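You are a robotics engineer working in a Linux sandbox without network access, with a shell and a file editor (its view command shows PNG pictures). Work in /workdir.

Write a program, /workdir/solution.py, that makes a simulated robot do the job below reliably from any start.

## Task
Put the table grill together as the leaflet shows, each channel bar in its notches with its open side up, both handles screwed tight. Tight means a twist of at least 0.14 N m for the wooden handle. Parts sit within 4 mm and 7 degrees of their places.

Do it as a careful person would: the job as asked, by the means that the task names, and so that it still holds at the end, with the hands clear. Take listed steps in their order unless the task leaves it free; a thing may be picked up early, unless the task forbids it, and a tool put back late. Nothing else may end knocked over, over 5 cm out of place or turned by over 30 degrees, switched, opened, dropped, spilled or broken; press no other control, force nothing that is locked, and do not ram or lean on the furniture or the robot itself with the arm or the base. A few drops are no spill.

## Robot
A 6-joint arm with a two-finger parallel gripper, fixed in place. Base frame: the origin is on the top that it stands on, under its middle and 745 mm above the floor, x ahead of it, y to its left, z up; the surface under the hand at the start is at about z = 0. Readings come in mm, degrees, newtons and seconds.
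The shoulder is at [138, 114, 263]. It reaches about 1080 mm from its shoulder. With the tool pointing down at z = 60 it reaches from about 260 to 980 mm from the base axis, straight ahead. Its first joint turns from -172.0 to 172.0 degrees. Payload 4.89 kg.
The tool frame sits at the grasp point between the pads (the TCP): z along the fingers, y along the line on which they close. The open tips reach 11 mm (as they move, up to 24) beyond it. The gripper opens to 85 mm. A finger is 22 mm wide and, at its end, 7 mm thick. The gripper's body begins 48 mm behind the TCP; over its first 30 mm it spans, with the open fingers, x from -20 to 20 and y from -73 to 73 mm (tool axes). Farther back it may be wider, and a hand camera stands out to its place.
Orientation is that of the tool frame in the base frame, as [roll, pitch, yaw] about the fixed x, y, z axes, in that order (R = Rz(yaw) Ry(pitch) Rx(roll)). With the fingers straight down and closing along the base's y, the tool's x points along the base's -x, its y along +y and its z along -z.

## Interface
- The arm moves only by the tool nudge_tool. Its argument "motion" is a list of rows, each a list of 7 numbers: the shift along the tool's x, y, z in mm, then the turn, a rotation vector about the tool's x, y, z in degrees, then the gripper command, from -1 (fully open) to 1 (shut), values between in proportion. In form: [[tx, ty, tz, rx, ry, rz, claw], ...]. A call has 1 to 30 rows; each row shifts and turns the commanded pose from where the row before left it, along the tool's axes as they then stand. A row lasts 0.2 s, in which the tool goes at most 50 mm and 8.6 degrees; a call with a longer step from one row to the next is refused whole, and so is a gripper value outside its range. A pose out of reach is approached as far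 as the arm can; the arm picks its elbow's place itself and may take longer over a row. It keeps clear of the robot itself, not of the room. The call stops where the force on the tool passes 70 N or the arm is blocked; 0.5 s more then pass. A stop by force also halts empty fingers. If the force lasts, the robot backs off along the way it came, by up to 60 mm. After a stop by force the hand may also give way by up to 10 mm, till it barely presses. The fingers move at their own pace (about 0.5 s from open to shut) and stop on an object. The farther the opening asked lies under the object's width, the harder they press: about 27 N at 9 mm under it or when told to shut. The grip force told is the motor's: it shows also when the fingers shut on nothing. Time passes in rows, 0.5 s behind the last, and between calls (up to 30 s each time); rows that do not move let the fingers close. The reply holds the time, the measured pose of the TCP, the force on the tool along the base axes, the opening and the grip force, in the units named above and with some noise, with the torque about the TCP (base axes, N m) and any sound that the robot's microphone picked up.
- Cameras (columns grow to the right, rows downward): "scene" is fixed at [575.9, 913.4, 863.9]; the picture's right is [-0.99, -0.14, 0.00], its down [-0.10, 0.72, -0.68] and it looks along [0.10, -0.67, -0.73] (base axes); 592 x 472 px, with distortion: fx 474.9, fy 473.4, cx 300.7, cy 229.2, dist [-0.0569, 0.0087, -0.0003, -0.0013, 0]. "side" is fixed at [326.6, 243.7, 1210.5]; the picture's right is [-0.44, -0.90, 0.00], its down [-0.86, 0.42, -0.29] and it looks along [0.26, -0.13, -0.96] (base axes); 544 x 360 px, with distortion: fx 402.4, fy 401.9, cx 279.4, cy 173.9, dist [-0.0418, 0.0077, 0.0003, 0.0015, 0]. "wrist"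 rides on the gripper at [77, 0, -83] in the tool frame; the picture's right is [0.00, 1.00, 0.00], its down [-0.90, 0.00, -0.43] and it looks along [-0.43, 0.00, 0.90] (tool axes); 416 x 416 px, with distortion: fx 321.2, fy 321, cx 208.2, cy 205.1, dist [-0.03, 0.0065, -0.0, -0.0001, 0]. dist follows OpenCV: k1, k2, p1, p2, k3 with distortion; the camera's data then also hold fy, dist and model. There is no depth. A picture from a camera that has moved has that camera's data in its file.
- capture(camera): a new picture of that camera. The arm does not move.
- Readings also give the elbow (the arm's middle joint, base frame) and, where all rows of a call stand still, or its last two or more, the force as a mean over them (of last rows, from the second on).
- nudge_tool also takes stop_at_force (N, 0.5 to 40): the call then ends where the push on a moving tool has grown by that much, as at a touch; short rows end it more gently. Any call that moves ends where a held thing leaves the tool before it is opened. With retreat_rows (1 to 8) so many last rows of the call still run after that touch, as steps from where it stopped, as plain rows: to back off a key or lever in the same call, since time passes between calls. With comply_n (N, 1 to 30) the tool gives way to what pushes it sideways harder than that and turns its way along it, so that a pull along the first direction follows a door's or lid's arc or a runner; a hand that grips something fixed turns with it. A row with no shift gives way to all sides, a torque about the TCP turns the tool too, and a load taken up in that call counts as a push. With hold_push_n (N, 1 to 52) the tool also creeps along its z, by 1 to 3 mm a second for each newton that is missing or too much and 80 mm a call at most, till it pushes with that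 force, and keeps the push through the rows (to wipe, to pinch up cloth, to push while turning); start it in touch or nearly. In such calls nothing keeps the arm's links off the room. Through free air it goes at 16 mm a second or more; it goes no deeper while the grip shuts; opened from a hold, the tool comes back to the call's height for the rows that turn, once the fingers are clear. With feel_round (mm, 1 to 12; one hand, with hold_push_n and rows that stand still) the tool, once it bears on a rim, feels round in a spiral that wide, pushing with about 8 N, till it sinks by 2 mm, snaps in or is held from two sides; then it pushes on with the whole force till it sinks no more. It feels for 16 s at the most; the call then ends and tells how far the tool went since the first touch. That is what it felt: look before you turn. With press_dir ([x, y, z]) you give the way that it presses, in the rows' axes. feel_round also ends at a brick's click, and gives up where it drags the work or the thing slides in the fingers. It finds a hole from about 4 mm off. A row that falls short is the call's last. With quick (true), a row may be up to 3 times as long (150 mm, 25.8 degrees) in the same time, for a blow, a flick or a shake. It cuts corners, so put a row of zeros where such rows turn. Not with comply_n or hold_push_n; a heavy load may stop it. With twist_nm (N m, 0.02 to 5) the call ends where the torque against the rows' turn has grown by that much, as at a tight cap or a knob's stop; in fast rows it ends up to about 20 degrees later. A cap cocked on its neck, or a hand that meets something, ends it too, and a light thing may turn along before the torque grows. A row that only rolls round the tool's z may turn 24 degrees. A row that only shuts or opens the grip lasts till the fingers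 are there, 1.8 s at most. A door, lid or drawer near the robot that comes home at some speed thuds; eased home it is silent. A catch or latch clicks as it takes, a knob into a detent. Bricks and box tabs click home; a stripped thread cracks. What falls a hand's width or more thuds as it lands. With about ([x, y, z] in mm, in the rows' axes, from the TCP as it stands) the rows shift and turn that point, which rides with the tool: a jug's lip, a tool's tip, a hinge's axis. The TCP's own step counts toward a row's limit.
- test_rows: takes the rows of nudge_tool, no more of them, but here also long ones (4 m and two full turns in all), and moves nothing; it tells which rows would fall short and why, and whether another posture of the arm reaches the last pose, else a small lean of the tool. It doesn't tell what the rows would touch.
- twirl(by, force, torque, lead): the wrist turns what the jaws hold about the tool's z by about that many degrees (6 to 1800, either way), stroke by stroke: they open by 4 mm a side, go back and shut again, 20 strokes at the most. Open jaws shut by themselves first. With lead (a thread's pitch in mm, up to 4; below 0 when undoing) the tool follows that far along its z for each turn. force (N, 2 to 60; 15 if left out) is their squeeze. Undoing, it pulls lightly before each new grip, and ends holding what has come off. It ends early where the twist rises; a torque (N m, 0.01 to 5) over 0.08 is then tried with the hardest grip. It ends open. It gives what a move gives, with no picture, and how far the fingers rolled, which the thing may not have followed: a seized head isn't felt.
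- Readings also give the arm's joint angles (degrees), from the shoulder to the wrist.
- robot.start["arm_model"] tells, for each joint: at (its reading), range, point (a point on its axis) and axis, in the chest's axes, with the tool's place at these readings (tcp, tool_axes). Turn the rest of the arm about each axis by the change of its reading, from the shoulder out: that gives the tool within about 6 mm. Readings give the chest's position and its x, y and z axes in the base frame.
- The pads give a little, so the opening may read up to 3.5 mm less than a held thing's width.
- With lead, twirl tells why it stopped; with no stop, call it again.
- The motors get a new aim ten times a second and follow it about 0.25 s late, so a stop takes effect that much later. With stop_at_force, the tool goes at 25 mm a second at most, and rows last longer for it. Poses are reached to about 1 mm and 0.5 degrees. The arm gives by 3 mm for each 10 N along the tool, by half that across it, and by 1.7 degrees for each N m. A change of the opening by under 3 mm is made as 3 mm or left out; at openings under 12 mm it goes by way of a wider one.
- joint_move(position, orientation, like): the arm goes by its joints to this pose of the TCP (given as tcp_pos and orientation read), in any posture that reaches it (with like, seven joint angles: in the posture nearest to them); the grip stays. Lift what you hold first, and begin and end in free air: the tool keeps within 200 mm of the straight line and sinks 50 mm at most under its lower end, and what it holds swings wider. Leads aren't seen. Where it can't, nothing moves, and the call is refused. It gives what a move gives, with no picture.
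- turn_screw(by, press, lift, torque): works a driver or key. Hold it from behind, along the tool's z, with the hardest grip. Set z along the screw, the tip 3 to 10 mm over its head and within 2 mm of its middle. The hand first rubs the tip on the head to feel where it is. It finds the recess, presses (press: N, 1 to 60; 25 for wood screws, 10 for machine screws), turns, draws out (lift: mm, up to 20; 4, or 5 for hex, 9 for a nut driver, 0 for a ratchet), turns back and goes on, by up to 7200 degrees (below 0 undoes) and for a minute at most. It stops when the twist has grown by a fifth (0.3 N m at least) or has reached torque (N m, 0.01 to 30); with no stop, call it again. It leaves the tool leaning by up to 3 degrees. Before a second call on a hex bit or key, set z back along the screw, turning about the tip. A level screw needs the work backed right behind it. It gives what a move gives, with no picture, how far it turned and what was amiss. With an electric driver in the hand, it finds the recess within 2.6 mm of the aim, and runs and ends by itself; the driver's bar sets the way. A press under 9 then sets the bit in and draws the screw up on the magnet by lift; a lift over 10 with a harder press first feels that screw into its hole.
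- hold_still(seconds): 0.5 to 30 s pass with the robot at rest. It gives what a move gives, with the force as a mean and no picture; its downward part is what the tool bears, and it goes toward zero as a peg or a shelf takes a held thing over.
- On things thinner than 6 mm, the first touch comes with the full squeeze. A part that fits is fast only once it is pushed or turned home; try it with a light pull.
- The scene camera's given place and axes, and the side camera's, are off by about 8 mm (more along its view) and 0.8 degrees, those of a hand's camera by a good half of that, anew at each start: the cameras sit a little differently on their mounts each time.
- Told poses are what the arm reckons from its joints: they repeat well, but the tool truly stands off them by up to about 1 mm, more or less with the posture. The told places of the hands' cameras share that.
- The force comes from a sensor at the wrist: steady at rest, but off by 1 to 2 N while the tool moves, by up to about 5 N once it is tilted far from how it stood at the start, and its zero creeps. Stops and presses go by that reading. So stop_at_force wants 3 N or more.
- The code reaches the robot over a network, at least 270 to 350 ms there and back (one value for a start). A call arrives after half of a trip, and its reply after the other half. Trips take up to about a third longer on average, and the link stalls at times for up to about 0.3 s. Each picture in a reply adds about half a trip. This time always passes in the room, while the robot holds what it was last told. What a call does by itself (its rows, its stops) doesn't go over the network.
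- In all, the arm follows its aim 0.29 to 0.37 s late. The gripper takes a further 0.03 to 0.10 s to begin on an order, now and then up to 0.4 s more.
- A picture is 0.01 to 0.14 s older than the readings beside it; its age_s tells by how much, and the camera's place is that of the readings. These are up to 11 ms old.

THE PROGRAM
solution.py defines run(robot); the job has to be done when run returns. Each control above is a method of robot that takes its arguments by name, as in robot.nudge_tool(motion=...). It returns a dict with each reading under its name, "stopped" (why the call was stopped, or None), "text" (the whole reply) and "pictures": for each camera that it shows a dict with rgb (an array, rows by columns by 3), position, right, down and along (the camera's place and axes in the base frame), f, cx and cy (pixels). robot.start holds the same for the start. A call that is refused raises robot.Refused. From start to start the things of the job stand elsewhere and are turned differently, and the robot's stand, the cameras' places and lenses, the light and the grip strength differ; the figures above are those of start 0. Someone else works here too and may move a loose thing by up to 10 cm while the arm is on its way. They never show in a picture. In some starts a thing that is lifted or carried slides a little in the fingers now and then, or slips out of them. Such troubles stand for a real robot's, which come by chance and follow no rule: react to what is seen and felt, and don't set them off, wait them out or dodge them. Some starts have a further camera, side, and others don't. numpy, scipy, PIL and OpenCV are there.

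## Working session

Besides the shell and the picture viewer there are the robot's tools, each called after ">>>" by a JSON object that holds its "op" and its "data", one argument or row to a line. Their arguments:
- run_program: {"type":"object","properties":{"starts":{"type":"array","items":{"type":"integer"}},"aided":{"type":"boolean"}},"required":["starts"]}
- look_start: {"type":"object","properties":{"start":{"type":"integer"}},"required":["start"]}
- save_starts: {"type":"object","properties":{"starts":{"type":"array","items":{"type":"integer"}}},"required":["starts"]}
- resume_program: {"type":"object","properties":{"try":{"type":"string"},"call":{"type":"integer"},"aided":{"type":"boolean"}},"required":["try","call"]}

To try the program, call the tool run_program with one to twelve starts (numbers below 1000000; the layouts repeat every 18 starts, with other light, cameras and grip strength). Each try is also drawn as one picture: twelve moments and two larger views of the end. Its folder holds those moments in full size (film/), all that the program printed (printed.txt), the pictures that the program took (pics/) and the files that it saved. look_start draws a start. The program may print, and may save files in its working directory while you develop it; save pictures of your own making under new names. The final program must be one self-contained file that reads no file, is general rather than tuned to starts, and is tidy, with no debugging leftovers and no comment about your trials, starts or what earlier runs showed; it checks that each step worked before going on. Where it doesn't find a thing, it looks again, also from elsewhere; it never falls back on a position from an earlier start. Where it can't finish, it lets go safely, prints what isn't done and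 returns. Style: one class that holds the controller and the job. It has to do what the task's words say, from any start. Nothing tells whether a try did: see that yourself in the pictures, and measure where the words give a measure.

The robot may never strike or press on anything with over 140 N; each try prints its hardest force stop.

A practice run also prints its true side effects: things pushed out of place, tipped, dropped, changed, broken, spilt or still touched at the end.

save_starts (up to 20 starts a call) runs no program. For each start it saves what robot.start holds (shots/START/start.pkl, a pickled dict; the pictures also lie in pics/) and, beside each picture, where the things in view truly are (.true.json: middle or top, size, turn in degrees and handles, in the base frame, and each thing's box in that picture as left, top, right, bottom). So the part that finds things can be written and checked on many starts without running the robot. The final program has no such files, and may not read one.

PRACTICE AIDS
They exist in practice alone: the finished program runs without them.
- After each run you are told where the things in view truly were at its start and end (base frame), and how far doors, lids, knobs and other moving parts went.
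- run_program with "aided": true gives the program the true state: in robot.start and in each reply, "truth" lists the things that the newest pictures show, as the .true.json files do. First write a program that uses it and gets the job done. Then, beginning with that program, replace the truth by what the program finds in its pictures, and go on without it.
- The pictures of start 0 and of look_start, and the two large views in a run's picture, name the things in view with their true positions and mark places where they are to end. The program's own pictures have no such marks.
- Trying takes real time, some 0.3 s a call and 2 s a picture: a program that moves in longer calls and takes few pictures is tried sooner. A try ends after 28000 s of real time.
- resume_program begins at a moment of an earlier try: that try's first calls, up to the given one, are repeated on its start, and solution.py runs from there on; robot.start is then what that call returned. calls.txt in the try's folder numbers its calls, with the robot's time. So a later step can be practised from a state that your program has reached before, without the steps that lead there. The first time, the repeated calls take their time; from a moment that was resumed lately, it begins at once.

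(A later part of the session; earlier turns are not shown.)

View /workdir/v/a.png

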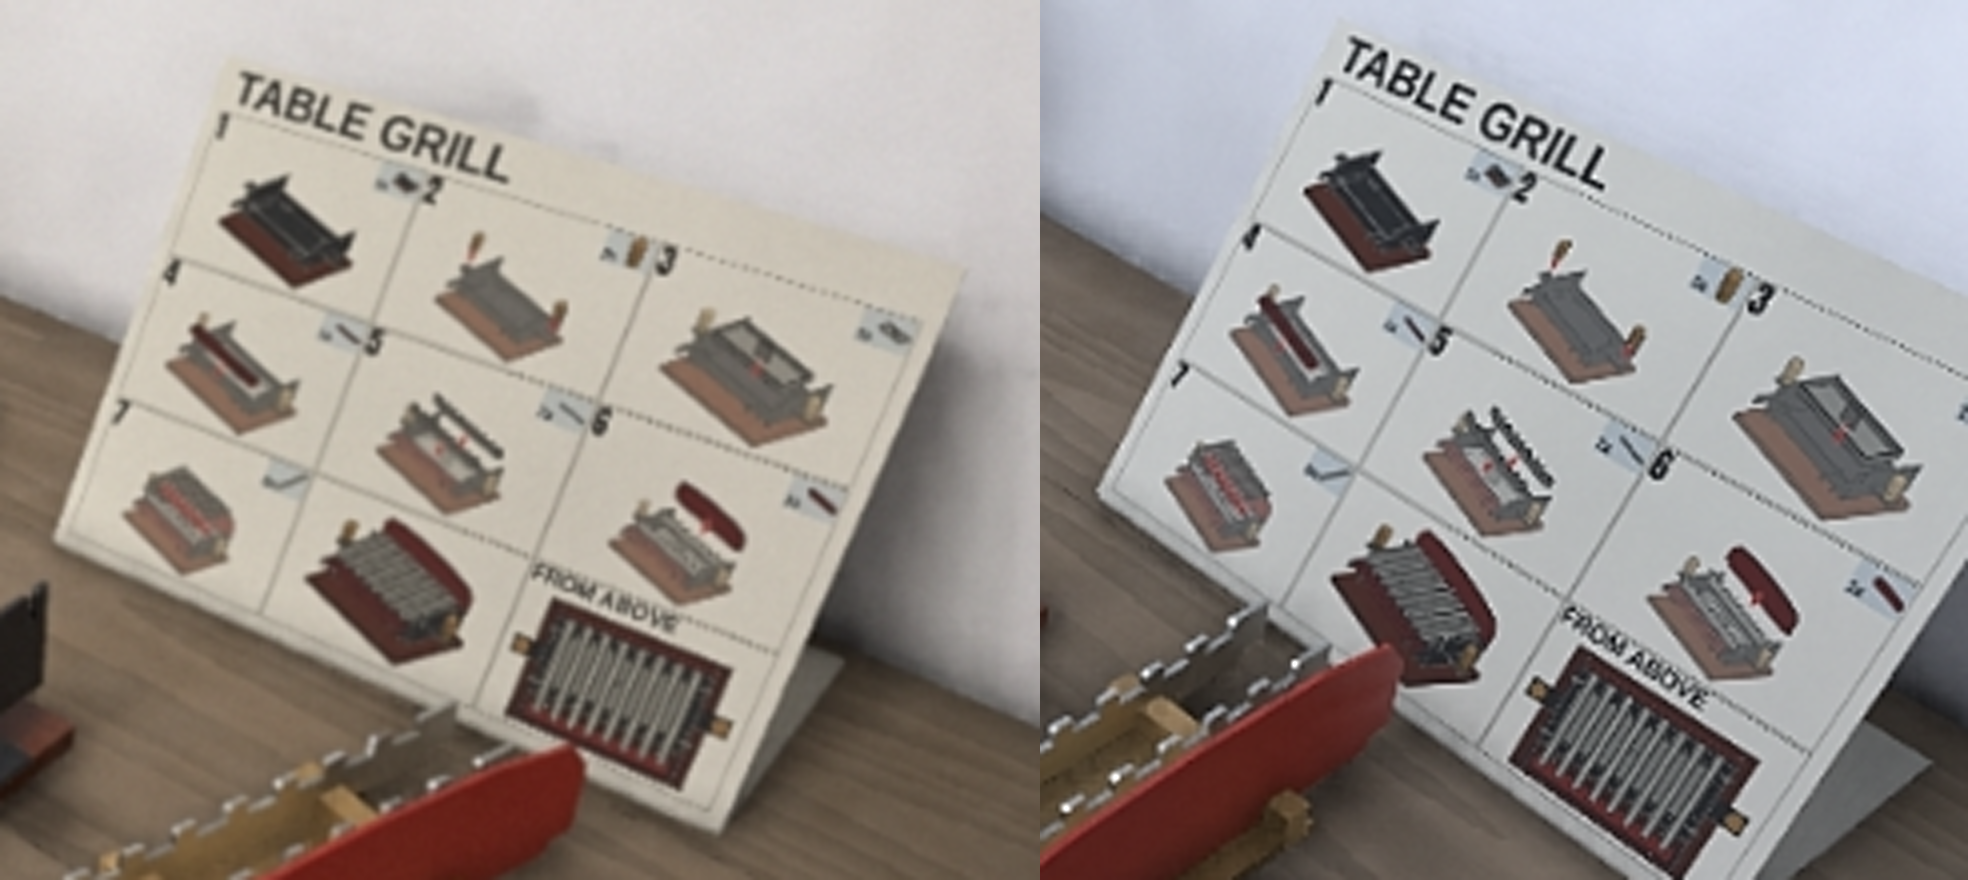

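View /workdir/runs/002_start7/pics/000_scene.png

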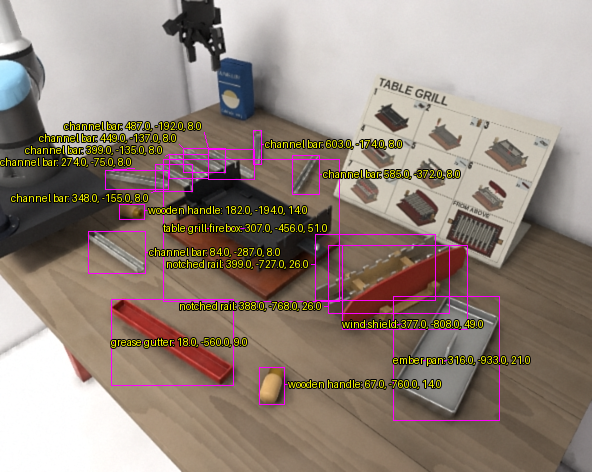

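```bash
cd /workdir; cat > solution.py <<'E'
import numpy as np, pickle
from scipy.spatial.transform import Rotation as Rot

CAM_P=np.array([77.,0,-83]); CAM_R=np.array([[0,1,0],[-0.902,0,-0.432],[-0.432,0,0.902]]).T

class X:
    def __init__(s,robot):
        s.r=robot; s.last=robot.start; s.claw=-1; s.log=[]
    def pose(s):
        return np.array(s.last['tcp_pos'],float),Rot.from_euler('xyz',s.last['orientation'],degrees=True).as_matrix()
    def move(s,p,R,**kw):
        p0,R0=s.pose()
        rv=Rot.from_matrix(R0.T@R).as_rotvec()
        n=int(max(1,np.ceil(np.linalg.norm(p-p0)/45),np.ceil(np.degrees(np.linalg.norm(rv))/8)))
        rows=[];Rc=R0
        for i in range(n):
            rows.append(list(Rc.T@(p-p0)/n)+list(np.degrees(rv)/n)+[s.claw])
            Rc=Rc@Rot.from_rotvec(rv/n).as_matrix()
        for i in range(0,n,30):
            s.last=s.r.nudge_tool(motion=[[float(v) for v in r] for r in rows[i:i+30]],**kw)
        q,Q=s.pose()
        print('move',np.round(p),'err',np.round(q-p,1),np.round(np.degrees(Rot.from_matrix(R.T@Q).as_rotvec()),2),s.last['stopped'],s.last['t'],list(s.last['pictures']),s.last['joint angles'])
    def look(s,target,dist,az,el,name):
        # camera looks along azimuth az, pitched down by el
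        a,e=np.radians(az),np.radians(el)
        al=np.array([np.cos(a)*np.cos(e),np.sin(a)*np.cos(e),-np.sin(e)])
        up=np.array([np.cos(a)*np.sin(e),np.sin(a)*np.sin(e),np.cos(e)])
        # picture's down points away (so that the tool stays steep)
        dn=up; rt=np.cross(dn,al)
        Rc=np.array([rt,dn,al]).T
        R=Rc@CAM_R.T
        R=Rot.from_matrix(R).as_matrix()
        p=np.array(target)-dist*al-R@CAM_P
        return p,R
    def snap(s,name):
        r=s.r.capture(camera='wrist'); s.last=r
        s.log.append((name,r))

def run(robot):
    x=X(robot)
    print(robot.start.keys())
    tr=robot.start['truth']
    print(tr)
    fb=np.array([400.,-330,0])
    def down(az):
        a=np.radians(az); return np.array([[-np.cos(a),-np.sin(a),0],[-np.sin(a),np.cos(a),0],[0,0,-1]]).T
    def go(t,d,az,el,name):
        p,R=x.look(t,d,az,el,name)
        p0,R0=x.pose()
        if p[2]<30: print('low',name,p); return
        h=max(p0[2],p[2],200)
        x.move(np.array([p0[0],p0[1],h]),R0)
        x.move(np.array([p[0],p[1],h]),R)
        x.move(p,R)
        x.snap(name)
    go([400,-330,60],400,-90,85,'fb_top')
    go([530,-330,70],220,-90,85,'fb_L')
    go([270,-330,70],220,-90,85,'fb_R')
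    go([530,-330,70],220,0,55,'fb_L_in')
    go([540,-330,60],220,-90,40,'fb_L_front')
    go([400,-330,60],330,-90,40,'fb_front')
    go([260,-330,60],220,-90,40,'fb_R_front')
    go([270,-330,70],220,-180,55,'fb_R_in')
    go([120,-390,40],330,-90,85,'rack_top')
    go([140,-390,40],280,-180,50,'rack_side')
    go([-88,-335,20],260,-120,65,'pan')
    go([304,-92,10],300,-30,70,'gutter')
    go([474,-166,14],160,-60,65,'handle')
    go([683,-171,8],200,-30,65,'bar')
    print(x.last['text'])
    pickle.dump(x.log,open('log.pkl','wb'))
E
```

```text
(no output)
```

>>> {"op": "run_program", "data": {
  "starts": [1],
  "aided": true
}}

```text
start 1: the program crashed; ended at 6 s after 4 calls; force stops 0; side effects: none; picture: runs/003_start1/film.png
truly, at the start (base frame, mm): table grill firebox middle [400.0, -330.0, 51.0], turned -180.0 degrees; ember pan middle [-88.0, -335.0, 21.0], turned -165.0 degrees; grease gutter middle [304.0, -92.0, 9.0], turned -7.0 degrees; notched rail middle [162.0, -390.0, 26.0], turned -89.0 degrees; notched rail middle [120.0, -390.0, 26.0], turned -89.0 degrees; wind shield middle [78.0, -391.0, 49.0], turned -89.0 degrees; channel bar middle [683.0, -171.0, 8.0], turned -150.0 degrees; channel bar middle [774.0, -310.0, 8.0], turned -79.0 degrees; channel bar middle [857.0, -404.0, 8.0], turned -102.0 degrees; channel bar middle [746.0, -626.0, 8.0], turned 89.0 degrees; channel bar middle [625.0, -476.0, 8.0], turned 1.0 degrees; channel bar middle [764.0, -507.0, 8.0], turned -68.0 degrees; channel bar middle [393.0, -528.0, 8.0], turned 82.0 degrees; channel bar middle [568.0, -555.0, 8.0], turned -165.0 degrees; wooden handle middle [474.0, -166.0, 14.0], turned -167.0 degrees; wooden handle middle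 [324.0, -474.0, 14.0], turned 172.0 degrees
truly, at the end (base frame, mm): table grill firebox middle [400.0, -330.0, 51.0], turned -180.0 degrees; ember pan middle [-88.0, -335.0, 21.0], turned -165.0 degrees; grease gutter middle [304.0, -92.0, 9.0], turned -7.0 degrees; notched rail middle [162.0, -390.0, 26.0], turned -89.0 degrees; notched rail middle [120.0, -390.0, 26.0], turned -89.0 degrees; wind shield middle [78.0, -391.0, 49.0], turned -89.0 degrees; channel bar middle [683.0, -171.0, 8.0], turned -150.0 degrees; channel bar middle [774.0, -310.0, 8.0], turned -79.0 degrees; channel bar middle [857.0, -404.0, 8.0], turned -102.0 degrees; channel bar middle [746.0, -626.0, 8.0], turned 89.0 degrees; channel bar middle [625.0, -476.0, 8.0], turned 1.0 degrees; channel bar middle [764.0, -507.0, 8.0], turned -68.0 degrees; channel bar middle [393.0, -528.0, 8.0], turned 82.0 degrees; channel bar middle [568.0, -555.0, 8.0], turned -165.0 degrees; wooden handle middle [474.0, -166.0, 14.0], turned -167.0 degrees; wooden handle middle [324.0, -474.0, 14.0], turned 172.0 degrees
[78.0, -391.0, 49.0], 'size': [298.0, 4.0, 81.0], 'yaw': -89.0, 'tilt': 0, 'foot_top_z': [9.0, 90.0]}, {'name': 'channel bar', 'centre': [683.0, -171.0, 8.0], 'size': [17.0, 170.0, 16.0], 'yaw': -150.0, 'tilt': 0, 'foot_top_z': [0.0, 16.0]}, {'name': 'channel bar', 'centre': [774.0, -310.0, 8.0], 'size': [17.0, 170.0, 16.0], 'yaw': -79.0, 'tilt': 0, 'foot_top_z': [0.0, 16.0]}, {'name': 'channel bar', 'centre': [857.0, -404.0, 8.0], 'size': [17.0, 170.0, 16.0], 'yaw': -102.0, 'tilt': 0, 'foot_top_z': [0.0, 16.0]}, {'name': 'channel bar', 'centre': [746.0, -626.0, 8.0], 'size': [17.0, 170.0, 16.0], 'yaw': 89.0, 'tilt': 0, 'foot_top_z': [0.0, 16.0]}, {'name': 'channel bar', 'centre': [625.0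, -476.0, 8.0], 'size': [17.0, 170.0, 16.0], 'yaw': 1.0, 'tilt': 0, 'foot_top_z': [0.0, 16.0]}, {'name': 'channel bar', 'centre': [764.0, -507.0, 8.0], 'size': [17.0, 170.0, 16.0], 'yaw': -68.0, 'tilt': 0, 'foot_top_z': [0.0, 16.0]}, {'name': 'channel bar', 'centre': [393.0, -528.0, 8.0], 'size': [17.0, 170.0, 16.0], 'yaw': 82.0, 'tilt': 0, 'foot_top_z': [0.0, 16.0]}, {'name': 'channel bar', 'centre': [568.0, -555.0, 8.0], 'size': [17.0, 170.0, 16.0], 'yaw': -165.0, 'tilt': 0, 'foot_top_z': [0.0, 16.0]}, {'name': 'wooden handle', 'centre': [474.0, -166.0, 14.0], 'size': [28.0, 28.0, 54.0], 'yaw': -167.0, 'tilt': 91, 'foot_top_z': [0.0, 28.0]}, {'name': 'wooden handle', 'centre': [324.0, -474.0, 14.0], 'size': [28.0, 28.0, 54.0], 'yaw': 172.0, 'tilt': 91, 'foot_top_z': [0.0, 28.0]}]
move [ 443. -268.  354.] err [-0.1  0.1  0.1] [0. 0. 0.] None 1.1 [] [-51.6, -4.5, 0.0, 107.9, 103.4, 90.0, -51.6]
move [ 400. -338.  354.] err [ 0.3 -1.   0.1] [-0.07  0.21  0.19] None 4.4 [] [-65.6, 6.4, 0.0, 94.2, 81.6, 81.5, 23.2]
move [ 400. -338.  354.] err [-0.4  0.3 -0.1] [-0.16 -0.09 -0.37] None 5.6 [] [-65.6, 6.1, 0.0, 94.7, 82.0, 81.6, 22.7]
Traceback (most recent call last):
  File "solution.py", line 57, in run
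    go([530,-330,70],220,-90,85,'fb_L')
    ~~^^^^^^^^^^^^^^^^^^^^^^^^^^^^^^^^^
  File "solution.py", line 49, in go
    p0,R0=x.pose()
          ~~~~~~^^
  File "solution.py", line 10, in pose
    return np.array(s.last['tcp_pos'],float),Rot.from_euler('xyz',s.last['orientation'],degrees=True).as_matrix()
                    ~~~~~~^^^^^^^^^^^
KeyError: 'tcp_pos'
```

```bash
cd /workdir; sed -i "s/r=s.r.capture(camera='wrist'); s.last=r/r=s.r.capture(camera='wrist'); print(name,[k for k in r], r['text'])/; /^    print(tr)/d" solution.py; sed -i "s/s.log.append((name,r))/s.log.append((name,r,s.last))/" solution.py; ls runs/003_start1 runs/003_start1/pics; cat runs/003_start1/calls.txt
```

```text
runs/003_start1:
calls.txt
film
film.png
pics
printed.txt
solution.py

runs/003_start1/pics:
000_scene.json
000_scene.png
000_side.json
000_side.png
000_wrist.json
000_wrist.png
005_wrist.json
005_wrist.png
1 1.1 s nudge_tool
2 4.4 s nudge_tool
3 5.6 s nudge_tool
4 5.9 s capture
```

>>> {"op": "run_program", "data": {
  "starts": [1],
  "aided": true
}}

```text
start 1: the program ran to its end; ended at 79 s after 56 calls; force stops 0; side effects: none; picture: runs/004_start1/film.png
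truly, at the start (base frame, mm): table grill firebox middle [400.0, -330.0, 51.0], turned -180.0 degrees; ember pan middle [-88.0, -335.0, 21.0], turned -165.0 degrees; grease gutter middle [304.0, -92.0, 9.0], turned -7.0 degrees; notched rail middle [162.0, -390.0, 26.0], turned -89.0 degrees; notched rail middle [120.0, -390.0, 26.0], turned -89.0 degrees; wind shield middle [78.0, -391.0, 49.0], turned -89.0 degrees; channel bar middle [683.0, -171.0, 8.0], turned -150.0 degrees; channel bar middle [774.0, -310.0, 8.0], turned -79.0 degrees; channel bar middle [857.0, -404.0, 8.0], turned -102.0 degrees; channel bar middle [746.0, -626.0, 8.0], turned 89.0 degrees; channel bar middle [625.0, -476.0, 8.0], turned 1.0 degrees; channel bar middle [764.0, -507.0, 8.0], turned -68.0 degrees; channel bar middle [393.0, -528.0, 8.0], turned 82.0 degrees; channel bar middle [568.0, -555.0, 8.0], turned -165.0 degrees; wooden handle middle [474.0, -166.0, 14.0], turned -167.0 degrees; wooden handle middle [324.0, -474.0, 14.0], turned 172.0 degrees
truly, at the end (base frame, mm): table grill firebox middle [400.0, -330.0, 51.0], turned -180.0 degrees; ember pan middle [-88.0, -335.0, 21.0], turned -165.0 degrees; grease gutter middle [304.0, -92.0, 9.0], turned -7.0 degrees; notched rail middle [162.0, -390.0, 26.0], turned -89.0 degrees; notched rail middle [120.0, -390.0, 26.0], turned -89.0 degrees; wind shield middle [78.0, -391.0, 49.0], turned -89.0 degrees; channel bar middle [683.0, -171.0, 8.0], turned -150.0 degrees; channel bar middle [774.0, -310.0, 8.0], turned -79.0 degrees; channel bar middle [857.0, -404.0, 8.0], turned -102.0 degrees; channel bar middle [746.0, -626.0, 8.0], turned 89.0 degrees; channel bar middle [625.0, -476.0, 8.0], turned 1.0 degrees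; channel bar middle [764.0, -507.0, 8.0], turned -68.0 degrees; channel bar middle [393.0, -528.0, 8.0], turned 82.0 degrees; channel bar middle [568.0, -555.0, 8.0], turned -165.0 degrees; wooden handle middle [474.0, -166.0, 14.0], turned -167.0 degrees; wooden handle middle [324.0, -474.0, 14.0], turned 172.0 degrees
 None 51.6 [] [-98.6, 3.3, 0.0, 111.1, 93.9, 93.5, -8.0]
move [ 225. -390.  264.] err [ 0.6 -0.5  0.3] [0.02 0.31 0.48] None 55.0 [] [-77.5, -2.2, 0.0, 120.1, 114.7, 103.7, 103.4]
move [ 225. -390.  193.] err [-0.2  0.1  0.7] [-0.03 -0.29 -0.1 ] None 56.3 [] [-77.2, 4.2, 0.0, 126.0, 126.8, 104.3, 103.1]
rack_side ['stopped', 'text', 'taken', 'truth', 'pictures'] taken
move [ 224. -390.  200.] err [-0.1  0.4 -0.3] [0. 0. 0.] None 57.9 [] [-77.2, 3.5, 0.0, 125.6, 125.8, 104.3, 103.1]
move [ -71. -306.  200.] err [136.7 -38.9  -0.6] [ 3.06 -6.03 27.49] None 59.9 [] [-108.0, -13.0, 0.0, 141.4, 131.8, 95.2, 39.3]
move [ -71. -306.  172.] err [136.8 -39.   27.6] [ 3.18 -6.11 27.59] None 61.0 [] [-107.9, -13.0, 0.0, 141.3, 131.8, 95.4, 39.5]
pan ['stopped', 'text', 'taken', 'truth', 'pictures'] taken
move [  66. -345.  202.] err [-0.2  0.  -0.3] [0. 0. 0.] None 62.6 [] [-107.9, -13.2, 0.0, 141.1, 131.4, 95.4, 39.5]
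move [275. -75. 202.] err [-1.   1.  -0.2] [ 0.42  0.01 -0.2 ] None 66.6 [] [-52.2, -35.8, 0.0, 149.3, 108.6, 92.5, -22.3]
move [275. -75. 202.] err [-0.1 -0.2 -0.5] [-0.39  0.21 -0.1 ] None 67.8 [] [-53.0, -35.3, 0.0, 149.1, 108.3, 91.9, -23.1]
gutter ['stopped', 'text', 'taken', 'truth', 'pictures'] taken
move [274. -75. 201.] err [ 0.1 -0.2  0. ] [ 0.01  0.   -0.1 ] None 69.3 [] [-53.0, -35.3, 0.0, 149.1, 108.3, 91.9, -23.1]
move [ 478. -173.  201.] err [-0.3 -0.6  0.4] [ 0.1   0.11 -0.  ] None 71.5 [] [-39.8, 3.7, 0.0, 124.5, 127.5, 89.9, 20.2]
move [ 478. -173.   75.] err [ 0.2 -0.4  0.3] [-0.   -0.29  0.  ] None 73.1 [] [-39.8, 20.1, 0.0, 131.3, 151.1, 89.9, 20.2]
handle ['stopped', 'text', 'taken', 'truth', 'pictures'] taken
move [ 478. -174.  200.] err [-0.3  0.3  0.3] [ 0.  -0.2  0. ] None 75.1 [] [-39.8, 3.6, 0.0, 125.0, 128.5, 89.9, 20.2]
move [ 676. -167.  200.] err [ 0.5 -1.4 -0.6] [-0.2   0.21  0.2 ] None 77.0 [] [-27.5, 26.6, 0.0, 94.1, 119.9, 89.8, 2.8]
move [ 676. -167.  105.] err [-0.5 -0.2  0.4] [-0.1  -0.19 -0.2 ] None 78.6 [] [-27.3, 34.0, 0.0, 98.9, 132.5, 89.9, 2.5]
bar ['stopped', 'text', 'taken', 'truth', 'pictures'] taken
t: 78.6
tcp_pos: [675.2, -167.0, 105.9]
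orientation: [179.9, -0.4, 150.2]
contact_force: [0.7, -0.2, 0.8]
moment: [0.05, 0.1, 0.01]
finger_gap: 85.3
finger_force: 0.0
joint angles: [-27.3, 34.0, 0.0, 98.9, 132.5, 89.9, 2.5]
elbow: [273.8, -103.1, 615.0]
joints allow a turn about the tool's z of: [170.0, -170.0]
chest position: [0.0, -0.1, 263.1]
chest axes: [[1.0, 0.0, 0.0], [0.0, 1.0, 0.0], [0.0, 0.0, 1.0]]
```

```bash
cd /workdir; ls runs/004_start1 runs/004_start1/pics; cat > mont.py <<'E'
import sys,cv2,numpy as np,glob
def mont(files,out,cols=2,scale=2.0,labels=True):
    ims=[]
    for f in files:
        im=cv2.imread(f) if isinstance(f,str) else f
        im=cv2.resize(im,None,fx=scale,fy=scale,interpolation=cv2.INTER_CUBIC)
        if isinstance(f,str) and labels: cv2.putText(im,f.split('/')[-1][:-4],(4,16),0,0.55,(0,255,255),1)
        ims.append(im)
    H=max(i.shape[0] for i in ims);W=max(i.shape[1] for i in ims)
    rows=(len(ims)+cols-1)//cols
    o=np.zeros((rows*H,cols*W,3),np.uint8)
    for k,i in enumerate(ims): o[k//cols*H:k//cols*H+i.shape[0],k%cols*W:k%cols*W+i.shape[1]]=i
    cv2.imwrite(out,o)
if __name__=='__main__':
    mont(sys.argv[4:],sys.argv[1],int(sys.argv[2]),float(sys.argv[3]))
E
F=($(ls runs/004_start1/pics/*wrist.png | tail -n +2)); python3 mont.py v/a.png 2 2 ${F[@]:0:4}; python3 mont.py v/b.png 2 2 ${F[@]:4:4};  python3 mont.py v/c.png 3 1.6 ${F[@]:8:6}
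```

```text
runs/004_start1:
calls.txt
film
film.png
log.pkl
pics
printed.txt
solution.py

runs/004_start1/pics:
000_scene.json
000_scene.png
000_side.json
000_side.png
000_wrist.json
000_wrist.png
005_wrist.json
005_wrist.png
010_wrist.json
010_wrist.png
014_wrist.json
014_wrist.png
020_wrist.json
020_wrist.png
025_wrist.json
025_wrist.png
030_wrist.json
030_wrist.png
034_wrist.json
034_wrist.png
039_wrist.json
039_wrist.png
044_wrist.json
044_wrist.png
049_wrist.json
049_wrist.png
054_wrist.json
054_wrist.png
060_wrist.json
060_wrist.png
065_wrist.json
065_wrist.png
070_wrist.json
070_wrist.png
```

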